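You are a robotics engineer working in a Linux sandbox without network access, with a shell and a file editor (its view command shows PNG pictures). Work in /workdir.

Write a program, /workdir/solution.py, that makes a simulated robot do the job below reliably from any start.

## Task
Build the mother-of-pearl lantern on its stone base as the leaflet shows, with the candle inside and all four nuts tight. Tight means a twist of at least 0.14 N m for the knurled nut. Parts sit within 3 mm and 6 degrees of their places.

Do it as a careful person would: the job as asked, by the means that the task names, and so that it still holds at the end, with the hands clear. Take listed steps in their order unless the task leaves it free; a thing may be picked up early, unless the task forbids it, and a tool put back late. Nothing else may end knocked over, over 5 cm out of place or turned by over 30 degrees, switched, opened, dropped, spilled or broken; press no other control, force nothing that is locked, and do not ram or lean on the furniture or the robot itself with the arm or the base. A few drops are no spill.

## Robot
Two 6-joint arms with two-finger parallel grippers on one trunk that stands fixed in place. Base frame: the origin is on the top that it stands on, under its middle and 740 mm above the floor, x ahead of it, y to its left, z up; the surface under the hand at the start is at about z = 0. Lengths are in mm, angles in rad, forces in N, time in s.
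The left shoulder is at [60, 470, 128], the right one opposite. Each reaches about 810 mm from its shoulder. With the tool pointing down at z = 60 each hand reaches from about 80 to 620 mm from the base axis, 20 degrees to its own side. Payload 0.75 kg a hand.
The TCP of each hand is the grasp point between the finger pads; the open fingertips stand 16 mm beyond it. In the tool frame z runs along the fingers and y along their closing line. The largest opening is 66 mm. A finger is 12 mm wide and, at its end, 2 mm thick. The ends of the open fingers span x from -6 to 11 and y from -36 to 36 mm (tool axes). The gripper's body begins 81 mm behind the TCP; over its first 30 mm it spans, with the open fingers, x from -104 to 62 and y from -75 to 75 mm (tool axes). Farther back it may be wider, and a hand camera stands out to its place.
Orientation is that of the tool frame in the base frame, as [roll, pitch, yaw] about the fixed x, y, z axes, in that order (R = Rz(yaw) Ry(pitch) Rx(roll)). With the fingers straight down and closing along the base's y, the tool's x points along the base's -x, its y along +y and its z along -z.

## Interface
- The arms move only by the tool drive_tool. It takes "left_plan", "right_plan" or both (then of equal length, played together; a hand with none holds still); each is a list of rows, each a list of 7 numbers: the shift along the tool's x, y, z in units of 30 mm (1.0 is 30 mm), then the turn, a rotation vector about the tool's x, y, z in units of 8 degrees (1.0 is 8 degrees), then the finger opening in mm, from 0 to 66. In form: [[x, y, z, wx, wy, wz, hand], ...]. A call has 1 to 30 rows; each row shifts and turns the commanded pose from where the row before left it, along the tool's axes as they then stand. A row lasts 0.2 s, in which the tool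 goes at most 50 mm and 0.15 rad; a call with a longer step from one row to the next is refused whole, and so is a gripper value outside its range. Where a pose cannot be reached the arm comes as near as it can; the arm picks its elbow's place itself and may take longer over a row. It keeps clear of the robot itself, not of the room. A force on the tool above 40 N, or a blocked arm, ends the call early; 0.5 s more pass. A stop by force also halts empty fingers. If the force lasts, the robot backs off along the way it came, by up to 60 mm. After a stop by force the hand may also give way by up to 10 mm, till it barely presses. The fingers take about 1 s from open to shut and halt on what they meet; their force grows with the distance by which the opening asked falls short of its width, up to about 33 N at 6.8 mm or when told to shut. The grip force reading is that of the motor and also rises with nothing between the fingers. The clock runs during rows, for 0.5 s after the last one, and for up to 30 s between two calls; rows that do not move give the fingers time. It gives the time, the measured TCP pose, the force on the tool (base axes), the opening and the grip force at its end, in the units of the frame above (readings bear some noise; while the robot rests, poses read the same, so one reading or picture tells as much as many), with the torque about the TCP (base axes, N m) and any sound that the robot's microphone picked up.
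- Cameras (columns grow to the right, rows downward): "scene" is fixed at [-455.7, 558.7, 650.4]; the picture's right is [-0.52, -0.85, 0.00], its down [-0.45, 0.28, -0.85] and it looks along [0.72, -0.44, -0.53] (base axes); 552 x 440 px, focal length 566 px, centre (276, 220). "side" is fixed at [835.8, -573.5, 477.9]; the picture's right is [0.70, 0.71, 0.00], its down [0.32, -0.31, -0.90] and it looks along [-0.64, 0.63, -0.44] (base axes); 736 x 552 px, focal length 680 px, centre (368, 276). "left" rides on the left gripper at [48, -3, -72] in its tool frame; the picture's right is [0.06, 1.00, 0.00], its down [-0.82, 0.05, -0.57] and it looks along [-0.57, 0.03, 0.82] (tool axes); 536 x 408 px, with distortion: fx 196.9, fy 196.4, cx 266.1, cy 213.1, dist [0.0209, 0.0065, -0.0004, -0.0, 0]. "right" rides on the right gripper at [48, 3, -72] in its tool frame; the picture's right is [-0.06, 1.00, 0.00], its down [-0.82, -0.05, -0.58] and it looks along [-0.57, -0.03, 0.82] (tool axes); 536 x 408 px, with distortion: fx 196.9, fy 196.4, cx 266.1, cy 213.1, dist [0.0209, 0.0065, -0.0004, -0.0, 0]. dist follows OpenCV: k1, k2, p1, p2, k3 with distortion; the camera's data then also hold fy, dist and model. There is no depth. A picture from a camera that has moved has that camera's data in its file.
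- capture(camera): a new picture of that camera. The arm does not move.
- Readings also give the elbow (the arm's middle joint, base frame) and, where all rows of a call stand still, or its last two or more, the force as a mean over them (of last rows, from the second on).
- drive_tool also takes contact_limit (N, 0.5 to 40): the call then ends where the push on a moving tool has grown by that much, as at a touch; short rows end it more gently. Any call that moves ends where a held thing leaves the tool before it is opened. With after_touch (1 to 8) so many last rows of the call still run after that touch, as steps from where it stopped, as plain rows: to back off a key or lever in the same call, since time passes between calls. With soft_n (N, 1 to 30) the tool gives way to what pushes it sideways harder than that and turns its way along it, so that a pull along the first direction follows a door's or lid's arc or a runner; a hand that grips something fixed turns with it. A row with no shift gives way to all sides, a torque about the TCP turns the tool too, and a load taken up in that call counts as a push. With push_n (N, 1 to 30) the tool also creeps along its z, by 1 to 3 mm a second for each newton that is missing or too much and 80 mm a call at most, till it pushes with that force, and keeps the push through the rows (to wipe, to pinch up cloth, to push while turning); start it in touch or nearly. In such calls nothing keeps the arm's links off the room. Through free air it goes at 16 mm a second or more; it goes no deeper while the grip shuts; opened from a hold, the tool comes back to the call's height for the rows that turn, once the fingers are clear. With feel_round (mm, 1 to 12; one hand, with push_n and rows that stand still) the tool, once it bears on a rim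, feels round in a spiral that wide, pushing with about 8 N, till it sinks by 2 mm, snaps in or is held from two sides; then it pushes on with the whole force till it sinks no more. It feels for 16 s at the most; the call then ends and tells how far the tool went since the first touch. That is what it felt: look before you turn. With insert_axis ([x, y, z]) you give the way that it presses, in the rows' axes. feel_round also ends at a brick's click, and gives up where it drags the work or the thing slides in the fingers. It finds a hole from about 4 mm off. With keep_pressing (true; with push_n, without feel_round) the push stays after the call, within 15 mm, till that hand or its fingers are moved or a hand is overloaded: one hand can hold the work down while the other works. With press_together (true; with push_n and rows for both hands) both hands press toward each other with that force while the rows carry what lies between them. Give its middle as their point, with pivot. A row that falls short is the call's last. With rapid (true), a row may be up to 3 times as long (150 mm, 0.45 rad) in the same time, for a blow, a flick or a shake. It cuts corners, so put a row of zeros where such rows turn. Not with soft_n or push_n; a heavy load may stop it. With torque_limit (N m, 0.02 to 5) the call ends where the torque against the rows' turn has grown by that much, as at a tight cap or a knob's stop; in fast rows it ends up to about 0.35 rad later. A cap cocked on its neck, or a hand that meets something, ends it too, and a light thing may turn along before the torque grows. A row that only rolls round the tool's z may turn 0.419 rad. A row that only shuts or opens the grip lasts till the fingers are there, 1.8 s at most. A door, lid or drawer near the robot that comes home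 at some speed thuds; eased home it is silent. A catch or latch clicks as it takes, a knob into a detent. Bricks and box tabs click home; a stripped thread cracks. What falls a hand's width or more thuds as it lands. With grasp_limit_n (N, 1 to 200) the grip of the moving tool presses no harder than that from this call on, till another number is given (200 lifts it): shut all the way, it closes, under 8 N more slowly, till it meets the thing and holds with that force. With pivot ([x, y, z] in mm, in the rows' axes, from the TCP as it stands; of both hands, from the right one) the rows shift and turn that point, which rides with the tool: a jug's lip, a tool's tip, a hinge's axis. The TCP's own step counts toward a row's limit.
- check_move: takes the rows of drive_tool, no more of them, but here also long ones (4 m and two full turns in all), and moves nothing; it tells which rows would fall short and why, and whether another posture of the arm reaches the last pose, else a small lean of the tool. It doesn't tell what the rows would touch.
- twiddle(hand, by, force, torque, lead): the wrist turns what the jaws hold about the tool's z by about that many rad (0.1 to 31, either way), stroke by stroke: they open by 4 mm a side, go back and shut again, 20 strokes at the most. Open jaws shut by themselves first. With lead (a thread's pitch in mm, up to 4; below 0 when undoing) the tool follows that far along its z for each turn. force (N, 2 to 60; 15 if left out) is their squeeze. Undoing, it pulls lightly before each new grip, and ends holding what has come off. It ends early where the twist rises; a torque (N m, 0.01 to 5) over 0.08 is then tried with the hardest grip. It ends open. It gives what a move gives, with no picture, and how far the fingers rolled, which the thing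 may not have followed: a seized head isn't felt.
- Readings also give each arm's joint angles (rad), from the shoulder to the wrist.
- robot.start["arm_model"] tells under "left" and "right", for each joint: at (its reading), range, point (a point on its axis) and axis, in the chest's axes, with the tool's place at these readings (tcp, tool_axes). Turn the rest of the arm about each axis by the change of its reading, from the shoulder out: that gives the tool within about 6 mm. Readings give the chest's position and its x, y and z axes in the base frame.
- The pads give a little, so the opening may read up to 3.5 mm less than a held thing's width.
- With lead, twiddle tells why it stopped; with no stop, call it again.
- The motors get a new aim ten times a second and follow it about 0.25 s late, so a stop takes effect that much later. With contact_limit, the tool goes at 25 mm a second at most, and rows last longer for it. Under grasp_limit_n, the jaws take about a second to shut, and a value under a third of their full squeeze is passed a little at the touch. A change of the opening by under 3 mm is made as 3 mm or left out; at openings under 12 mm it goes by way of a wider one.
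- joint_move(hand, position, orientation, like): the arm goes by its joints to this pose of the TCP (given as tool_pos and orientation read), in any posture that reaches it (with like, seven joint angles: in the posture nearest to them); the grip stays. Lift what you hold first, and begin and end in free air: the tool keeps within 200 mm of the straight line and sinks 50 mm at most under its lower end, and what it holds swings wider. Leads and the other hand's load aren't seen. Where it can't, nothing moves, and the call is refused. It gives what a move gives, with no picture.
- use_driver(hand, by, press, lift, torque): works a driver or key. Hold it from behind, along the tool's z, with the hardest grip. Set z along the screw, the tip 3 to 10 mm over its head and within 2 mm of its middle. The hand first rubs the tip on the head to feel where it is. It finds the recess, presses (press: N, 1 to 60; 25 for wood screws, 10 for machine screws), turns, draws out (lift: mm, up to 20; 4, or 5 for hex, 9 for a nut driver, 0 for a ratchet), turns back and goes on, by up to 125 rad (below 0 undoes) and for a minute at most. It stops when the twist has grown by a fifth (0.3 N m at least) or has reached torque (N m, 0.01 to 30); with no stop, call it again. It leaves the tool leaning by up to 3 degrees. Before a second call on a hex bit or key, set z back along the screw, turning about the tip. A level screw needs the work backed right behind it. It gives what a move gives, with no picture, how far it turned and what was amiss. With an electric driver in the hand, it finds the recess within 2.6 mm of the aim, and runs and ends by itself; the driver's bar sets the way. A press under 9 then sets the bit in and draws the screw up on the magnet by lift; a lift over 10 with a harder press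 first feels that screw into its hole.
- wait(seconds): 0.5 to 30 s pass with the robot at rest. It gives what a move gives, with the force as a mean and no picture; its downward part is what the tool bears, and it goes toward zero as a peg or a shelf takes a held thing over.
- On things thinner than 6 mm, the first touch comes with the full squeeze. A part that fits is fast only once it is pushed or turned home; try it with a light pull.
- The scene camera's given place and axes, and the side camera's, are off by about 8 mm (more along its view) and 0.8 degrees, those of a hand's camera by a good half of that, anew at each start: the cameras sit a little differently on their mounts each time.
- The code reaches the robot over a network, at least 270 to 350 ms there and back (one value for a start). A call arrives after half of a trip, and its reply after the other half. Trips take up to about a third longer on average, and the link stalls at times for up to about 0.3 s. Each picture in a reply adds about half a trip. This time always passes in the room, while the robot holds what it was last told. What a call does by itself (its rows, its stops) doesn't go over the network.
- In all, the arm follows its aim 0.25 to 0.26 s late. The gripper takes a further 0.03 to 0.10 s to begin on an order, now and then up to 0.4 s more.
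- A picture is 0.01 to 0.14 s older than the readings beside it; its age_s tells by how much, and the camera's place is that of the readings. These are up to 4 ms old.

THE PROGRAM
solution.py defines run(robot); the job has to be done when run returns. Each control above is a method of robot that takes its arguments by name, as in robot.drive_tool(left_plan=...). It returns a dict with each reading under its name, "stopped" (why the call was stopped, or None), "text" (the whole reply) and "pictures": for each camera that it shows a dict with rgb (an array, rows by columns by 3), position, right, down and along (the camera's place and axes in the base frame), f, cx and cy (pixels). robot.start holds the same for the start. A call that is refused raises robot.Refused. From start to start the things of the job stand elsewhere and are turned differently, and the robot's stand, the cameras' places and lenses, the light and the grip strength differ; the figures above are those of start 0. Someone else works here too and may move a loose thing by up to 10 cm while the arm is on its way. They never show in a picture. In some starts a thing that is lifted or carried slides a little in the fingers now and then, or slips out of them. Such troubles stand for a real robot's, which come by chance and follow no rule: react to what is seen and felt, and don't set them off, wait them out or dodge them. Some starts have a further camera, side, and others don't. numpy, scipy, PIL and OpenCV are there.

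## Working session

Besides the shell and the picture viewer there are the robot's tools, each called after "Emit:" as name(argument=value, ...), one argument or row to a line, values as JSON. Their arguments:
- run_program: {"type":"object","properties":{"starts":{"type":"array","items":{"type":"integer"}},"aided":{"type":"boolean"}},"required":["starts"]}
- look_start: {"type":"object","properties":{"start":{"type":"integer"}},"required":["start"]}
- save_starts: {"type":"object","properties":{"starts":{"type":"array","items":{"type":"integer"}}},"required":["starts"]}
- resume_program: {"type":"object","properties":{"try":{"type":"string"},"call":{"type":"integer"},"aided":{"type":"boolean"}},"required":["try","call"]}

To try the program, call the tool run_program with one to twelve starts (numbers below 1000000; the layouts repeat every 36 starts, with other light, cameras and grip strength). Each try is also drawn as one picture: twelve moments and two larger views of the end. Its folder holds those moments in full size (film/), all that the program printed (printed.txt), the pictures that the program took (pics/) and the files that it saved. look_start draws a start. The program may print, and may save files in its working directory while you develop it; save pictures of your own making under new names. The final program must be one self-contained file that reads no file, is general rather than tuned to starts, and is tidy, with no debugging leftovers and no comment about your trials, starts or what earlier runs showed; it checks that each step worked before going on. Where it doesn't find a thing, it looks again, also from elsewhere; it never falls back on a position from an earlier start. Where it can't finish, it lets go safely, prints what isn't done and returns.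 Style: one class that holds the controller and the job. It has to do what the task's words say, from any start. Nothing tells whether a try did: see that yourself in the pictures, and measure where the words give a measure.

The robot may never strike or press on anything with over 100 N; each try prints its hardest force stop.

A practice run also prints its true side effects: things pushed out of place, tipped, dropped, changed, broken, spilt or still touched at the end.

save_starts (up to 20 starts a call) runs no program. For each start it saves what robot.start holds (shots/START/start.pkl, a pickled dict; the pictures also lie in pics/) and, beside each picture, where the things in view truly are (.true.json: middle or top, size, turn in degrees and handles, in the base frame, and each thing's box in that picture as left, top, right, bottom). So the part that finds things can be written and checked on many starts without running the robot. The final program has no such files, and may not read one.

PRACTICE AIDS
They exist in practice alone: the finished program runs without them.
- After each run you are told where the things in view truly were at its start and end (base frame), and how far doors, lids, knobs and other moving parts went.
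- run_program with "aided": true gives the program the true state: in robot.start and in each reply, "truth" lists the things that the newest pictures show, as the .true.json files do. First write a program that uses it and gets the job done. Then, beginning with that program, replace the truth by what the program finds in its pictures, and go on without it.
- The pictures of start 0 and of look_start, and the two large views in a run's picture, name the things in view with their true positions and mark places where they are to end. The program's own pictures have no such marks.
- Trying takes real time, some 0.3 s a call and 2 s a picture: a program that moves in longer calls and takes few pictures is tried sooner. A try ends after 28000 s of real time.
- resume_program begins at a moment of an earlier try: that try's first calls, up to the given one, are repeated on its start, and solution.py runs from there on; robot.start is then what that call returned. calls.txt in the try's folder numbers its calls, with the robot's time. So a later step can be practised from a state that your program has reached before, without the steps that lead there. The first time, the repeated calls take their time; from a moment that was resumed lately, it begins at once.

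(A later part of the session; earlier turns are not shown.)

```bash
cd /workdir; cat src/c_pictures.py src/d_filter.py
```

```text
# ---------------------------------------------------------------- pictures

def camera_pose(picture):
    pose = shift(*picture["position"])
    u, _, v = np.linalg.svd(np.column_stack([picture["right"], picture["down"], picture["along"]]))
    pose[:3, :3] = u @ v
    return pose


def develop(picture):
    """Straightens a picture and rates each pixel's likeness to each material."""
    lens = np.array([[picture["f"], 0, picture["cx"]], [0, picture.get("fy", picture["f"]), picture["cy"]], [0, 0, 1]])
    height, width = picture["rgb"].shape[:2]
    u, v = cv2.initUndistortRectifyMap(lens, np.array(picture.get("dist", [0] * 5), float), None, lens,
                                       (width, height), cv2.CV_32FC1)
    rgb = cv2.remap(np.asarray(picture["rgb"], np.float32), u, v, cv2.INTER_CUBIC, borderMode=cv2.BORDER_REPLICATE)
    red, green, blue = cv2.split(np.log(np.maximum(cv2.GaussianBlur(rgb, (0, 0), 0.7), 0) + 8))
    tones = np.stack([red - blue, red - green, green])
    grey = (abs(tones[0] - 0.05) < 0.15) & (abs(tones[1]) < 0.1) & (green > 4.7)
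    table = np.median(tones[:, grey], 1) if grey.sum() > 2000 else (0.05, 0.0, 5.3)
    warmth, red_part, light = (tone - float(middle) for tone, middle in zip(tones, table))
    tones = warmth, red_part / np.maximum(warmth, 0.1), light
    likeness = np.zeros((len(COLOURS) + 1, height, width), np.float32)
    for material, ranges in COLOURS.items():
        inside = [np.minimum(tone - low, high - tone) / soft for tone, (low, high), soft in zip(tones, ranges, (0.16, 0.08, 0.3))]
        likeness[material] = np.clip(np.minimum.reduce(inside) + 0.5, 0, 1)
    return Record(rgb=rgb, likeness=likeness, valid=(u > 1) & (u < width - 2) & (v > 3) & (v < height - 2),
                  focal=lens.diagonal()[:2], centre=lens[:2, 2], size=np.array([width, height]))


def project(view, points):
    return view.centre + view.focal * points[..., :2] / np.maximum(points[..., 2:], 1e-3)


def pixel(view, places):
    """Row and column indices of picture places, kept within the picture."""
    index = np.clip(np.rint(places), 0, view.size - 1).astype(int)
    return index[..., 1], index[..., 0]


def cast(view, places, scene):
    """Depth and material of what (shape, pose in the camera) pairs show at picture places."""
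    rays = np.c_[(places - view.centre) / view.focal, np.ones(len(places))]
    units = rays / norm(rays, axis=1, keepdims=True)
    depth, material = np.full(len(rays), np.inf), np.full(len(rays), ANY)
    for form, pose in scene:
        eye = -pose[:3, 3] @ pose[:3, :3]
        for piece in form.solids:
            towards = pose[:3, :3] @ (piece.centre - eye)
            clear = towards @ towards - piece.radius ** 2
            near = np.flatnonzero(units @ towards > (np.sqrt(clear) if clear > 0 else -np.inf))
            if len(near):
                slope = piece.planes[:, :3] @ (rays[near] @ pose[:3, :3]).T
                slope[abs(slope) < 1e-9] = 1e-9
                cross = -(piece.planes[:, :3] @ eye + piece.planes[:, 3])[:, None] / slope
                enter, leave = np.where(slope < 0, cross, -1e9).max(0), np.where(slope > 0, cross, 1e9).min(0)
                hit = (enter > 0) & (enter < leave) & (enter < depth[near])
                depth[near[hit]], material[near[hit]] = enter[hit], piece.material
    return depth, material


def paint(view, scene, canvas, origin=(0, 0), scale=1.0):
    """Draws the materials of (shape, pose in the camera) pairs, later ones on top."""
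    for form, pose in scene:
        for piece in form.solids:
            corners = carry(pose, piece.corners)
            if corners[:, 2].min() < 5:
                corners = carry(pose, piece.rim)
                corners = corners[corners[:, 2] > 5]
            if len(corners) > 2:
                hull = cv2.convexHull(np.rint((project(view, corners) - origin) * scale * 16).astype(np.int32))
                cv2.fillConvexPoly(canvas, hull, int(piece.material), cv2.LINE_8, 4)
    return canvas


def edge_samples(view, form, pose):
    """Points along a shape's edges, some 5 pixels apart: their places, normals, weights and play by a bevel."""
    edges = carry(pose, outline_from(form, inv(pose)[:3, 3]))
    span = edges[:, 1] - edges[:, 0]
    counts = np.clip(norm(span, axis=1) * view.focal[0] / np.maximum(edges[:, :, 2].mean(1), 30) / 5, 1, 40).astype(int)
    which = np.repeat(np.arange(len(edges)), counts)
    share = (np.arange(len(which)) - np.repeat(np.cumsum(counts) - counts, counts) + 0.5) / counts[which]
    points = edges[which, 0] + share[:, None] * span[which]
    places = project(view, points)
    along = (project(view, points + 0.01 * span[which] / counts[which, None]) - places) * 100
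    length = norm(along, axis=1) + 1e-9
    keep = ((points[:, 2] > 15) & (length > 0.5) & (places > 2).all(1) & (places < view.size - 3).all(1)
            & view.valid[pixel(view, places)])
    normals = np.c_[-along[:, 1], along[:, 0]] / length[:, None]
    plays = form.bevel * np.outer(np.sign((points - pose[:3, 3]) @ pose[:3, 1]), pose[:3, 1])
    return points[keep], places[keep], normals[keep], np.minimum(length[keep] / 5, 1), plays[keep]


def edge_candidates(view, places, normals, sides, reach):
    """Offsets and merits of the likeliest edges across each sample, given the materials on its two sides."""
    steps = np.arange(-reach - 3, reach + 3.1, 0.5)
    across = places[:, None] + steps[:, None] * normals[:, None]
    profile = 0
    for aside in (-1.3, 0, 1.3):
        where = (across + aside * normals[:, None, ::-1] * [1, -1]).astype(np.float32)
        profile = profile + cv2.remap(view.rgb, where, None, cv2.INTER_CUBIC, borderMode=cv2.BORDER_REPLICATE) / 3
    slope = norm(cv2.filter2D(profile, -1, np.array([[-0.1, -0.35, -0.5, 0, 0.5, 0.35, 0.1]]) * 2 / 3), axis=2)
    index = pixel(view, across)
    before, after = (view.likeness[(side[:, None], *index)] for side in sides)
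    unlike_table = (sides != SHELL)[:, :, None]
    fit_before = np.where(sides[0][:, None] == ANY, 1 - after * unlike_table[1], before)[:, :-8]
    fit_after = np.where(sides[1][:, None] == ANY, 1 - before * unlike_table[0], after)[:, 8:]
    left, middle, right = slope[:, 3:-5], slope[:, 4:-4], slope[:, 5:-3]
    merit = ((middle > left) & (middle >= right)) * view.valid[index][:, 4:-4] * middle ** 2 / (middle ** 2 + 12 ** 2)
    merit = merit * (0.3 + 0.7 * fit_before) * (0.3 + 0.7 * fit_after)
    offsets = steps[4:-4] + 0.25 * np.clip((left - right) / (left - 2 * middle + right - 1e-6), -1, 1)
    best = np.argsort(-merit, axis=1)[:, :3 + int(reach) // 5]
    return np.take_along_axis(offsets, best, 1), np.take_along_axis(merit, best, 1)


def settle_edges(edges, guess, blurs):
    """Moves an estimate (in units of its own spread) to where the edges agree; gives it with its worth."""
    for blur in blurs:
        miss = edges.offsets - (edges.gain @ guess)[:, None]
        votes = edges.merits * np.exp(-0.5 * (miss / blur) ** 2)
        total = votes.sum(1) + 0.12
        weight = edges.weights / total / max(blur, 0.8) ** 2
        certainty = np.eye(len(guess)) + edges.gain.T @ (edges.gain * (weight * votes.sum(1))[:, None])
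        guess = guess + np.linalg.solve(certainty, edges.gain.T @ (weight * (votes * miss).sum(1)) - guess)
    return Record(guess=guess, certainty=certainty, support=votes.max(1),
                  worth=edges.weights @ np.log(total) - 0.5 * guess @ guess)


def match_edges(edges, spread, rng):
    """The best agreement of the edges within the estimate's spread (in pixels)."""
    starts = np.zeros((1, edges.gain.shape[1]))
    blur = float(np.clip(spread / 3, 1.2, 3.5))
    if spread > 1.2:
        _, sizes, ways = np.linalg.svd(edges.gain, full_matrices=False)
        ways = ways[:max(1, (sizes / np.sqrt(len(edges.gain)) > blur / 3).sum())]
        trials = rng.normal(0, 1.3, (600, len(ways))) @ ways
        some = slice(None, None, len(edges.gain) // 150 + 1)
        miss = edges.offsets[some] - (trials @ edges.gain[some].T)[:, :, None]
        worth = np.log((edges.merits[some] * np.exp(-0.5 * (miss / blur) ** 2)).max(2) + 0.12) @ edges.weights[some]
        starts = np.vstack([starts, trials[np.argsort(0.3 * (trials ** 2).sum(1) - worth)[:5]]])
    return max((settle_edges(edges, start, np.geomspace(blur, 0.7, 9)) for start in starts), key=lambda fit: fit.worth)



BORDER = 60


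def unexplained(view, scene):
    """At half size and with a border: how much each pixel speaks for each material, and where nothing known is."""
    size = tuple(view.size // 2)
    free = (cv2.dilate(paint(view, scene, np.zeros(size[::-1], np.uint8), 0.5, 0.5), np.ones((3, 3))) == 0) & view.valid[::2, ::2]
    evidence = np.array([1.6 * cv2.resize(layer, size, interpolation=cv2.INTER_AREA) - 0.6 for layer in view.likeness])
    return np.pad(evidence * free, ((0, 0), (BORDER, BORDER), (BORDER, BORDER))), np.pad(free, BORDER)


def rate_pose(view, search, pose):
    """How well a thing in a pose covers its materials, with bare table around it; up to 1."""
    pose = search.to_camera @ pose
    places = project(view, carry(pose, search.corners)) / 2 + BORDER
    left, top = np.clip(places.min(0) - 4, 0, np.array(search.free.shape[::-1]) - 1).astype(int)
    right, bottom = np.clip(places.max(0) + 6, (left + 1, top + 1), search.free.shape[::-1]).astype(int)
    drawn = paint(view, [(form, pose @ slot) for form, slot in search.members],
                  np.zeros((bottom - top, right - left), np.uint8), (np.array([left, top]) - BORDER) * 2 + 0.5, 0.5)
    window, free = search.evidence[:, top:bottom, left:right], search.free[top:bottom, left:right]
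    sums = np.bincount(drawn.ravel(), np.take_along_axis(window, drawn[None], 0).ravel(), len(window))
    counts = np.bincount(drawn[free], minlength=len(window))
    counts[search.telling] = np.count_nonzero(drawn == search.telling)
    if counts[search.telling] < 6:
        return -1.0
    roots = np.sqrt(counts[1:])
    around = (cv2.dilate(drawn, np.ones((7, 7))) > 0) & (cv2.dilate(drawn, np.ones((3, 3))) == 0)
    bare = window[TABLE][around].sum() / max(around.sum(), 1)
    return (sums[1:] / np.maximum(roots, 1)).sum() / roots.sum() - 0.45 * (1 - bare)


def best_poses(view, search, rest, turns):
    """The best rated poses of a thing that rests on the table in a given way."""
    def pose_at(place):
        return shift(*place[:2]) @ spin(2, place[2]) @ rest

    def climb(place, worth):
        stride = np.array([grid / 2, grid / 2, 7 * DEG])
        while stride[0] > 1:
            tries = [place + sign * step for step in np.diag(stride)[:3 if len(turns) > 1 else 2] for sign in (-1, 1)]
            rates = [rate_pose(view, search, pose_at(other)) for other in tries]
            if max(rates) > worth + 1e-3:
                worth, place = max(rates), tries[int(np.argmax(rates))]
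            else:
                stride = stride / 2
        return worth, pose_at(place)

    form = search.members[0][0]
    mark = max((piece for piece in form.solids if piece.material == search.telling), key=lambda piece: piece.radius)
    grid = float(np.clip(mark.radius / 3, 7, 22))
    spots = np.mgrid[-20:720:grid, -740:740:grid].reshape(2, -1).T
    marks = carry(search.to_camera, level(spots, carry(rest, mark.centre)[2]))
    rows, columns = pixel(view, project(view, marks))
    smooth = cv2.blur(np.maximum(search.evidence[search.telling], 0), (int(grid / 2) | 1,) * 2)
    spots = spots[(smooth[rows // 2 + BORDER, columns // 2 + BORDER] > 0.3) & (marks[:, 2] > 60) & (norm(marks, axis=1) < 600)
                  & (rows % (view.size[1] - 1) > 0) & (columns % (view.size[0] - 1) > 0)]
    seeds = np.reshape([(*(spot - carry(spin(2, turn) @ rest, mark.centre)[:2]), turn)
                        for spot in spots for turn in turns], (-1, 3))
    rates = np.array([rate_pose(view, search, pose_at(seed)) for seed in seeds])
    found = []
    while len(found) < 4 and len(seeds) and rates.max() > 0.05:
        seed = seeds[rates.argmax()]
        found.append(climb(seed, rates.max()))
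        rates[norm(seeds[:, :2] - seed[:2], axis=1) < 1.5 * grid] = -1
    return found

# ---------------------------------------------------------------- the robot and its job

MOUNT, OFFSET, FLEX, WANDER = slice(0, 6), slice(6, 12), slice(12, 18), slice(18, 24)
ARM_SPREAD = np.r_[[5.0] * 3, [0.6 * DEG] * 3, np.array([0.6, 1.0, 1.5, 2.5, 2.5, 2.5]) * DEG,
                   np.array([0, 2.0, 3.5, 12.0, 12.0, 0]) * DEG, np.array([0.6, 0.8, 1.0, 1.5, 1.5, 1.5]) * 1e-3]


Trouble = RuntimeError


class LanternBuilder:
    """Controls both arms and builds the lantern."""

    def __init__(self, robot):
        self.robot = robot
        self.reading = robot.start
        self.rng = np.random.default_rng(0)
        self.covariance = np.zeros((0, 0))
        self.bodies = []
        self.arms = {side: self.new_arm(side) for side in SHOULDERS}
        for kind in LOOKS:
            for _ in PARTS[kind].seats if kind in PARTS else [None]:
                self.new_body(kind)
        self.base = self.all("base")[0]
        for kind, (held, _, _) in RACKS.items():
            for part, slot in zip(self.all(held), rack_slots(kind)):
                part.parent, part.local = self.all(kind)[0], slot
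                self.covariance[part.states, part.states] = np.square([0.5, 0.5, 0.1, 0.5 * DEG, 0.3 * DEG, 0.5 * DEG])

    # ---- what is known about the arms and the things

    def new_states(self, spread):
        first = len(self.covariance)
        self.covariance = np.pad(self.covariance, (0, len(spread)))
        states = np.arange(first, first + len(spread))
        self.covariance[states, states] = np.square(spread)
        return states

    def new_arm(self, side):
        joints = self.read_joints(side)
        return Record(name=side, kind="arm", side=side, states=self.new_states(ARM_SPREAD), errors=np.zeros(len(ARM_SPREAD)),
                      joints=joints, looked_from=joints, opening=66.0, grip=66.0, held=None, parked=False,
                      clear_above=0.0,
                      aim=None, way=np.zeros(6), leads=LEADS.copy(), lead_doubt=np.array([LEAD_SPREAD ** 2] * 6),
                      travelled=[], mount=CAMERA_MOUNTS[side])

    def new_body(self, kind):
        self.bodies.append(Record(name=f"{kind} {len(self.all(kind)) + 1}", kind=kind, form=SHAPES[kind], parent=None, local=None,
                                  states=self.new_states(np.zeros(6)), share=None, seat=None, last=None, width=0, gate=0.0,
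                                  regrip=False, handled=0))

    def read_joints(self, side):
        return np.delete(self.reading[side + "_joint angles"], 2) * JOINT_SIGNS[side]

    @staticmethod
    def joint_errors(arm, joints):
        return arm.errors[OFFSET] + arm.errors[WANDER] + arm.errors[FLEX] * gravity_load(chain(arm.side, joints))

    def hand_pose(self, arm, joints):
        return chain(arm.side, joints + self.joint_errors(arm, joints))[6]

    def pose(self, thing):
        """The true pose of a hand or a body, as far as it is known."""
        if thing is None:
            return np.eye(4)
        if thing.kind == "arm":
            return self.hand_pose(thing, thing.joints)
        return self.pose(thing.parent) @ thing.local

    def camera(self, arm):
        return self.pose(arm) @ arm.mount @ motion(arm.errors[MOUNT])

    def sensitivity(self, thing):
        """How a hand or a body moves with each of the filter's states."""
        rows = np.zeros((6, len(self.covariance)))
        if thing is not None and thing.kind == "arm":
            frames = chain(thing.side, thing.joints)
            rows[:, thing.states[OFFSET]] = rows[:, thing.states[WANDER]] = twists = joint_twists(frames)
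            rows[:, thing.states[FLEX]] = twists * gravity_load(frames)
        elif thing is not None:
            rows += self.sensitivity(thing.parent)
            rows[:, thing.states] = adjoint(self.pose(thing))
        return rows

    def locate(self, body, parent, pose, spread, axes=None):
        """Starts a body's estimate afresh; the spread (mm and degrees) is along the axes of a given pose."""
        body.parent, body.local = parent, inv(self.pose(parent)) @ pose
        self.covariance[body.states, :] = self.covariance[:, body.states] = 0
        self.loosen(body, spread, axes)

    def loosen(self, body, spread, axes=None):
        pose = self.pose(body)
        axes = shift(*carry(pose, body.form.centre)) if axes is None else axes
        root = adjoint(inv(pose) @ axes) * np.multiply(spread, [1, 1, 1, DEG, DEG, DEG])
        self.covariance[np.ix_(body.states, body.states)] += root @ root.T

    def known(self):
        return [body for body in self.bodies
                if body.local is not None and (body.parent is None or getattr(body.parent, "local", 0) is not None)]

    def belief(self):
        return (self.covariance.copy(), [arm.errors for arm in self.arms.values()],
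                [(body.parent, body.local) for body in self.bodies])

    def believe(self, belief, correction=None):
        """Goes back to an earlier belief, with a correction of all states."""
        self.covariance = belief[0].copy()
        correction = np.zeros(len(self.covariance)) if correction is None else correction
        for arm, errors in zip(self.arms.values(), belief[1]):
            arm.errors = errors + correction[arm.states]
        for body, (parent, local) in zip(self.bodies, belief[2]):
            body.parent, body.local = parent, None if local is None else local @ motion(correction[body.states])

    def age(self, arm):
        """Forgets the arm's passing errors as it moves on."""
        keep = 0.95 * np.exp(-norm(arm.joints - arm.looked_from) / 0.6)
        states = arm.states[WANDER]
        arm.errors = np.r_[arm.errors[:WANDER.start], keep * arm.errors[WANDER]]
        self.covariance[states, :] *= keep
        self.covariance[:, states] *= keep
        self.covariance[states, states] += (1 - keep ** 2) * ARM_SPREAD[WANDER] ** 2
        arm.looked_from = arm.joints

    # ---- seeing

    @staticmethod
    def fingers(arm, opening=None):
        """The fingers, as bodies that ride on the hand."""
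        half = (arm.opening if opening is None else opening) / 2
        return [Record(kind="finger", form=form, parent=arm, local=shift(y=sign * half)) for sign, form in FINGERS.items()]

    def other(self, arm):
        return next(other for other in self.arms.values() if other is not arm)

    def limb(self, arm):
        """An arm from its elbow on, as bodies."""
        forearm = Record(kind="forearm", form=FOREARM_SHAPE, parent=None, local=chain(arm.side, arm.joints)[3])
        return [forearm, Record(kind="palm", form=PALM, parent=arm, local=shift())] + self.fingers(arm)

    def in_sight(self, view):
        return self.known() + self.limb(self.other(view.arm)) + self.fingers(view.arm)

    def scene(self, view, bodies):
        to_camera = inv(self.camera(view.arm))
        return [(body.form, to_camera @ self.pose(body)) for body in bodies]

    def measure(self, view, bodies, roots):
        """The bodies' visible edges, their candidates in the picture and how they move with the estimate."""
        samples = [edge_samples(view, form, pose) for form, pose in self.scene(view, bodies)]
        owner = np.repeat(np.arange(len(bodies)), [len(sample[0]) for sample in samples])
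        points, places, normals, weights, plays = (np.concatenate(column) for column in zip(*samples))
        depth, material = cast(view, np.vstack([places, places - 2 * normals, places + 2 * normals]),
                               self.scene(view, self.in_sight(view)))
        depth, sides = depth.reshape(3, -1), material.reshape(3, -1)[1:]
        seen = (depth[0] > points[:, 2] - 1) & (depth[1:].min(0) > points[:, 2] - 25)
        if weights[seen].sum() < 3:
            return None
        owner, points, places, normals, weights = (a[seen] for a in (owner, points, places, normals, weights))
        pull = normals * view.focal / points[:, 2:]
        pull = np.c_[pull, -(pull * points[:, :2]).sum(1) / points[:, 2]]
        gain = np.c_[np.einsum("ni,nik->nk", np.c_[pull, np.cross(points, pull)], roots[owner]), (pull * plays[seen]).sum(1)]
        spread = float(np.percentile(norm(gain, axis=1), 90))
        return Record(owner=owner, places=places, normals=normals, sides=sides[:, seen], weights=weights, gain=gain, spread=spread)

    def fit(self, view, bodies, least=0.25):
        """Corrects the estimate by the bodies' edges, if enough of them are found.

        Gives the share of the expected edges that was found, or None where too few are in view.
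        """
        arm, before = view.arm, self.belief()
        camera = self.camera(arm)
        own = self.sensitivity(arm)
        own[:, arm.states[MOUNT]] = adjoint(camera)
        relative = np.vstack([adjoint(inv(camera)) @ (self.sensitivity(arm if body.kind == "finger" else body) - own)
                              for body in bodies])
        sizes, ways = np.linalg.eigh(relative @ self.covariance @ relative.T)
        sizes, ways = np.sqrt(sizes[sizes > 1e-9]), ways[:, sizes > 1e-9]
        roots, spill = (ways * sizes).reshape(len(bodies), 6, -1), self.covariance @ relative.T @ ways / sizes
        guess = np.zeros(len(sizes) + 1)
        for body in bodies:
            body.share = None
        for attempt in range(4):
            edges = self.measure(view, bodies, roots)
            if edges is None:
                self.believe(before)
                return None
            reach = min(int(3 * edges.spread) + 3, 36) if attempt == 0 else 4
            edges.offsets, edges.merits = edge_candidates(view, edges.places, edges.normals, edges.sides, reach)
            edges.offsets += (edges.gain[:, :-1] @ guess[:-1])[:, None]
            match = (settle_edges(edges, guess, np.geomspace(1.5, 0.7, 6)) if attempt
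                     else match_edges(edges, edges.spread, self.rng))
            moved, guess = abs(edges.gain @ (match.guess - guess)).max(), match.guess
            self.believe(before, spill @ guess[:-1])
            if moved < 1.2:
                break
        share = edges.weights @ match.support / edges.weights.sum()
        for index, body in enumerate(bodies):
            weights = edges.weights * (edges.owner == index)
            body.share = weights @ match.support / weights.sum() if weights.sum() > 3 else None
        self.trace(view, bodies, edges, match, share)  # DEV
        if share < least:
            self.believe(before)
        else:
            self.covariance -= spill @ (np.eye(len(sizes)) - inv(match.certainty)[:-1, :-1]) @ spill.T
            self.covariance = (self.covariance + self.covariance.T) / 2
        return share
```

```bash
cd /workdir; cat src/e_seeing.py src/f_motion.py
```

```text
    def all(self, kind):
        return [body for body in self.bodies if body.kind == kind]

    def group(self, body):
        """A body with all that stands in it."""
        return [body] + [child for child in self.bodies if child.parent is body]

    def stand(self, body, pose, spread, turn):
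        """Notes a thing as standing on the table."""
        is_round = len(LOOKS[body.kind][1]) == 1 and abs(pose[2, 2]) > 0.99
        self.locate(body, None, pose, [spread, spread, 0, 0, 0, 0 if is_round else turn])

    def lose(self, body):
        body.last, body.parent, body.local, body.seat, body.gate = self.pose(body), None, None, None, 0.0

    def revisit(self, view):
        """Puts the estimate of an arm back to where it took a picture."""
        view.arm.joints, view.arm.opening = view.joints, view.opening
        self.age(view.arm)

    def look(self, arm):
        """Takes a picture with a hand and corrects the estimate by all that is known in it."""
        picture = self.robot.capture(camera=arm.side)["pictures"][arm.side]
        view = develop(picture)
        view.arm, view.opening = arm, arm.opening
        view.joints = joints_for(arm.side, camera_pose(picture) @ inv(arm.mount))
        self.revisit(view)
        self.learn_leads(arm)
        arm.travelled = []
        self.fit(view, self.fingers(arm))
        if arm.held and arm.held.kind in PLATES:
            self.fit(view, [arm.held])
        elif arm.held:
            self.fit_held(view, arm.held)
        for body in self.known():
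            if body.parent is None:
                self.loosen(body, [0.1, 0.1, 0, 0, 0, 0.03])
                self.fit(view, self.group(body))
        if self.other(arm).held:
            self.fit_held(view, self.other(arm).held)
        self.keep(view)  # DEV
        return view

    def fit_held(self, view, part):
        """Follows a part that may have slid between the fingers."""
        before, fits = self.belief(), []
        for slide, swing in ((1.0, 1.5), (5, 8)):
            self.believe(before)
            self.loosen(part, [slide, 0.1, slide, 0.2, swing, 0.2], self.pose(part.parent))
            fits.append((self.fit(view, [part]) or 0, self.belief()))
        part.share, best = fits[1] if fits[1][0] > fits[0][0] + 0.05 else fits[0]
        self.believe(best)

    def sightings(self, view, body):
        """The poses on the table in which a thing best explains what is left of a picture."""
        members = [(body.form, shift())] + [(child.form, child.local) for child in self.group(body)[1:]]
        search = Record(members=members, telling=LOOKS[body.kind][0], to_camera=inv(self.camera(view.arm)),
                        corners=np.vstack([carry(slot, form.corners) for form, slot in members]))
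        search.evidence, search.free = unexplained(view, self.scene(view, self.in_sight(view)))
        found = []
        for rest in RESTS[body.kind]:
            turns = np.array(LOOKS[body.kind][1] if abs(rest[2, 2]) > 0.99 else range(0, 360, 30)) * DEG
            if body.last is not None and body.kind not in PARTS:
                turns = step_of(body.last)[5] + np.arange(-40, 41, 20) * DEG
            found += best_poses(view, search, rest, turns)
        return found

    def discover(self, views, body):
        """Tries to find a thing anywhere in some pictures, and to confirm it by its edges in all of them."""
        found, now = [], [(arm, arm.joints, arm.opening) for arm in self.arms.values()]
        for view in views:
            self.revisit(view)
            found += [(worth, pose, view) for worth, pose in self.sightings(view, body)]
            if sum(worth > 0.7 for worth, _, _ in found) > 1:
                break
        before = self.belief()
        for worth, pose, first in sorted(found, key=lambda sighting: -sighting[0])[:5]:
            if worth < 0.25:
                break
            self.stand(body, pose, 6, 4)
            shares = []
            for view in [first] + [view for view in views if view is not first]:
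                self.revisit(view)
                shares.append(self.fit(view, self.group(body)))
            self.note("discover", body.name, pose[:3, 3].round(), "worth %.2f" % worth, [round(float(s), 2) for s in shares if s])  # DEV
            if (shares[0] or 0) > 0.3 and np.median([share for share in shares if share is not None]) > 0.3:
                break
            self.believe(before)
        for arm, joints, opening in now:
            arm.joints, arm.opening = joints, opening
        return body.local is not None

    def survey(self):
        """Looks over the whole table with both hands and finds what is not known."""
        views = []
        for arm in self.arms.values():
            self.call_on(arm)
            for place in SURVEY:
                self.travel(arm, outward_pose(arm.side, *place), 66)
                views.append(self.look(arm))
        for body in self.bodies:
            if body.local is None:
                self.discover(views, body)

    def find_again(self, body, views=()):
        """Looks for a lost thing around its last place, and then everywhere."""
        if self.discover(views, body):
            return
        if body.last is not None:
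            arm = min(self.arms.values(), key=lambda arm: norm(body.last[:2, 3] - SHOULDERS[arm.side][:2]))
            x, y = (body.last[:2, 3] - SHOULDERS[arm.side][:2]) * [1, JOINT_SIGNS[arm.side][0]]
            reach, azimuth, views = np.hypot(x, y), np.arctan2(y, x) / DEG, []
            self.call_on(arm)
            for nearer, roll in ((0, 0), (60, 60), (60, -60)):
                place = np.clip(reach - nearer, 200, 480), azimuth, 250, np.clip((reach - 480) / 6, -5, 25), roll
                self.travel(arm, outward_pose(arm.side, *place), 66)
                views.append(self.look(arm))
                if self.discover(views, body):
                    return
        self.survey()
        if body.local is None:
            raise Trouble(f"the {body.kind} is not to be seen")

    # ---- moving

    def order(self, name, arm, **arguments):
        """One call of the robot for an arm; gives why it was stopped, if it was."""
        self.reading = getattr(self.robot, name)(**arguments)
        arm.joints, arm.travelled = self.read_joints(arm.side), []
        arm.opening = self.reading[arm.side + "_opening"]
        return self.reading["stopped"]

    @staticmethod
    def command_for(arm, joints):
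        aim = joints + (arm.leads * lead_terms(arm.side, joints, arm.way)).sum(1)
        aim[2] = max(aim[2], ELBOW_BEND + 0.12)
        return aim

    @staticmethod
    def learn_leads(arm):
        """Learns sag and friction from where the joints came to rest, of those that travelled one way at the end."""
        terms = lead_terms(arm.side, arm.joints, arm.way)
        for j in arm.travelled:
            doubt = arm.lead_doubt[j] + np.diag([0.5e-3, 0, 0.4e-3, 0]) ** 2
            gain = doubt @ terms[j] / (terms[j] @ doubt @ terms[j] + 2.5e-3 ** 2)
            arm.leads[j] += gain * np.clip(arm.aim[j] - arm.joints[j] - arm.leads[j] @ terms[j], -8e-3, 8e-3)
            arm.lead_doubt[j] = doubt - np.outer(gain, terms[j] @ doubt)

    def restate(self, arm):
        """Sets the arm's command outright; a long series of rows lets it drift."""
        tool = chain(arm.side, arm.aim)[6]
        try:
            self.order("joint_move", arm, hand=arm.side, position=tool[:3, 3].tolist(),
                       orientation=Rotation.from_matrix(tool[:3, :3]).as_euler("xyz").tolist(),
                       like=np.insert(arm.aim * JOINT_SIGNS[arm.side], 2, 0).tolist())
        except self.robot.Refused as refusal:
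            print(f"The {arm.side} arm keeps its command: {refusal}")

    def take_over(self, arm, joints):
        """Gives an arm whose command is not known a new one."""
        arm.way = np.zeros(6)
        arm.aim = self.command_for(arm, joints)
        self.restate(arm)

    def check_hold(self, arm):
        """Notes a held part as lost if the fingers have closed on nothing."""
        part = arm.held
        if part and arm.opening < part.width / 2:
            arm.held = None
            self.lose(part)
            raise Trouble(f"the {part.kind} slipped out of the fingers")

    def follow(self, arm, path, opening=None, learn=True):
        """Drives through joint readings, one a row, with the command led by what sag and friction take."""
        arm.grip = arm.grip if opening is None else float(opening)
        rows, last, start = [], arm.joints, arm.joints
        for joints in path:
            moved = abs(joints - last) > 1e-3
            arm.way, last = np.where(moved, np.sign(joints - last), arm.way), np.where(moved, joints, last)
            aim = self.command_for(arm, joints)
            poses = [chain(arm.side, between)[6]
                     for between in np.linspace(arm.aim, aim, int(stride_between(arm.side, arm.aim, aim) / 31) + 2)]
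            rows += [[*(step_of(inv(a) @ b) / ([30] * 3 + [8 * DEG] * 3)).tolist(), arm.grip] for a, b in zip(poses, poses[1:])]
            arm.aim = aim
        for first in range(0, len(rows), 30):
            stopped = self.order("drive_tool", arm, **{arm.side + "_plan": rows[first:first + 30]})
            if stopped:
                self.note("STOP", stopped, self.pose(arm)[:3, 3].round())  # DEV
                self.take_over(arm, arm.joints)
                self.set_grip(arm, arm.grip)
            self.check_hold(arm)
            if stopped:
                raise Trouble(f"the {arm.side} arm was stopped: {stopped}")
        self.tally(arm, start, path, learn)  # DEV
        if learn:
            arm.travelled = np.flatnonzero((arm.joints - ([start] * 5 + list(path))[-6]) * arm.way > 3e-3)

    def set_grip(self, arm, opening):
        arm.grip = float(opening)
        self.order("drive_tool", arm, **{arm.side + "_plan": [[0.0] * 6 + [arm.grip]] * 2})

    def joints_to(self, arm, tool):
        """The joint readings at which the hand truly has a pose."""
        joints = joints_for(arm.side, tool)
        return joints - self.joint_errors(arm, joints - self.joint_errors(arm, joints))

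    def glide(self, arm, tool, stride=10, learn=True):
        """Moves the hand straight to a pose, slowing down toward its end."""
        start = self.pose(arm)
        step = step_of(inv(start) @ tool)
        count = int(1.5 * max(norm(step[:3]), 220 * norm(step[3:])) / stride) + 2
        shares = np.sin(np.arange(1, count + 1) / count * np.pi / 2)
        self.follow(arm, [self.joints_to(arm, start @ motion(share * step)) for share in shares], learn=learn)

    def wiggle(self, arm, tool, radius, twist):
        """Presses toward a pose while circling about it, wider and then narrower."""
        angles = np.arange(1, 29) * 2 * np.pi / 7
        sizes = np.sin(np.pi * (angles / angles[-1]) ** 1.4)
        around = [shift(*tool[:3, 3]) @ shift(size * radius * np.cos(angle), size * radius * np.sin(angle))
                  @ spin(2, size * twist * np.sin(0.7 * angle)) @ shift(*-tool[:3, 3]) for size, angle in zip(sizes, angles)]
        self.follow(arm, [self.joints_to(arm, change @ tool) for change in around], learn=False)

    def obstacles(self, but=None, extra=()):
        bodies = self.known() + list(extra)
        return pack([(FIXTURES, shift())] + [(body.form, self.pose(body)) for body in bodies if body is not but])

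    def hand(self, arm, opening, part=None):
        return pack([(PALM, shift())] + [(body.form, body.local) for body in self.fingers(arm, opening) + [part] if body])

    def travel(self, arm, tool, opening=None):
        """Moves the hand to a pose by the lowest way that keeps clear of all things, drawn in if need be."""
        self.restate(arm)
        world, goal = self.obstacles(arm.held, self.limb(self.other(arm))), self.joints_to(arm, tool)
        hand = self.hand(arm, max(arm.opening, opening or 0), arm.held)

        def room(joints):
            pose = self.hand_pose(arm, joints)
            return clearance(hand, pose, world, min(25, carry(pose, hand.corners)[:, 2].min()))

        ends, best = (room(arm.joints), room(goal)), None
        detours = sorted(itertools.product((0, 40, 90, 150, 220), repeat=2), key=sum)
        for inward, rises in itertools.product((0, 120), detours):
            corners = [arm.joints, raised(arm.side, arm.joints, rises[0]), raised(arm.side, goal, rises[1]), goal]
            if inward:
                corners[2:2] = [raised(arm.side, corner, 0, inward) for corner in corners[1:3]]
            path = np.vstack([arm.joints] + [np.linspace(a, b, int(stride_between(arm.side, a, b) / 7) + 2)[1:]
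                                             for a, b in zip(corners, corners[1:]) if a is not b])
            gone = 7 * np.arange(len(path))
            needs = np.minimum(20, np.minimum(ends[0] + 0.15 * gone, ends[1] + 0.15 * gone[::-1]) - 2)
            rooms, lack = np.zeros(len(path)), 0
            for index in np.argsort(np.arange(len(path)) % 4, kind="stable"):
                rooms[index] = room(path[index])
                lack = max(lack, (needs[index] - rooms[index]) / max(needs[index], 3))
                if best and lack >= best.lack:
                    break
            else:
                best = Record(path=path, rooms=rooms, lack=lack)
            if best.lack <= 0:
                break
        if best.lack > 0.7:
            raise Trouble(f"the {arm.side} hand has no free way")
        rows, index = [], 0
        while index < len(best.path) - 1:
            index += int(np.clip(min(best.rooms[index:index + 5].min() / 6, 1 + index, (len(best.path) - index) / 2), 1, 4))
            rows.append(best.path[index])
        self.follow(arm, rows, opening)

    def park(self, arm):
        if not arm.parked:
            self.travel(arm, outward_pose(arm.side, *PARKED))
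            arm.parked = True

    def call_on(self, arm):
        """Clears the table for an arm."""
        self.park(self.other(arm))
        arm.parked = False

    def watch(self, arm, depth):
        """Brings the free hand's camera to face the plate that an arm is about to lower by some depth."""
        helper, plate = self.other(arm), self.pose(arm.held)
        sweep = [(body.form, shift(z=-z) @ self.pose(body)) for body in self.limb(arm) for z in (0, depth)]
        worlds, hand, options = (pack(sweep), self.obstacles()), self.hand(helper, 66), []
        homeward = np.arctan2(*(plate[:2, 3] - SHOULDERS[helper.side][:2])[::-1])
        for aside, dip, distance, roll in itertools.product(range(-45, 46, 15), (15, 30, 45), (210, 250, 290, 330), range(0, 360, 30)):
            sight = shift(*plate[:3, 3]) @ spin(2, homeward + aside * DEG) @ spin(1, (90 + dip) * DEG)
            tool = sight @ spin(2, roll * DEG) @ shift(z=-distance) @ spin(1, 18 * DEG) @ shift(*-helper.mount[:3, 3])
            joints = joints_for(helper.side, tool)
            if np.minimum(joints - JOINT_LOW, JOINT_HIGH - joints).min() > 0.15:
                facing = abs(sight[:3, 2] @ plate[:3, 1])
                options.append((distance / max(facing, 0.05) + 25 * norm(joints[3:] - helper.joints[3:]), tool))
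        for _, tool in sorted(options, key=lambda option: option[0]):
            if carry(tool, hand.corners)[:, 2].min() > 90 and all(
                    clearance(hand, tool, world, room) >= room for world, room in zip(worlds, (45, 25))):
                helper.parked = False
                self.travel(helper, tool, 66)
                return [helper]
        return []
```

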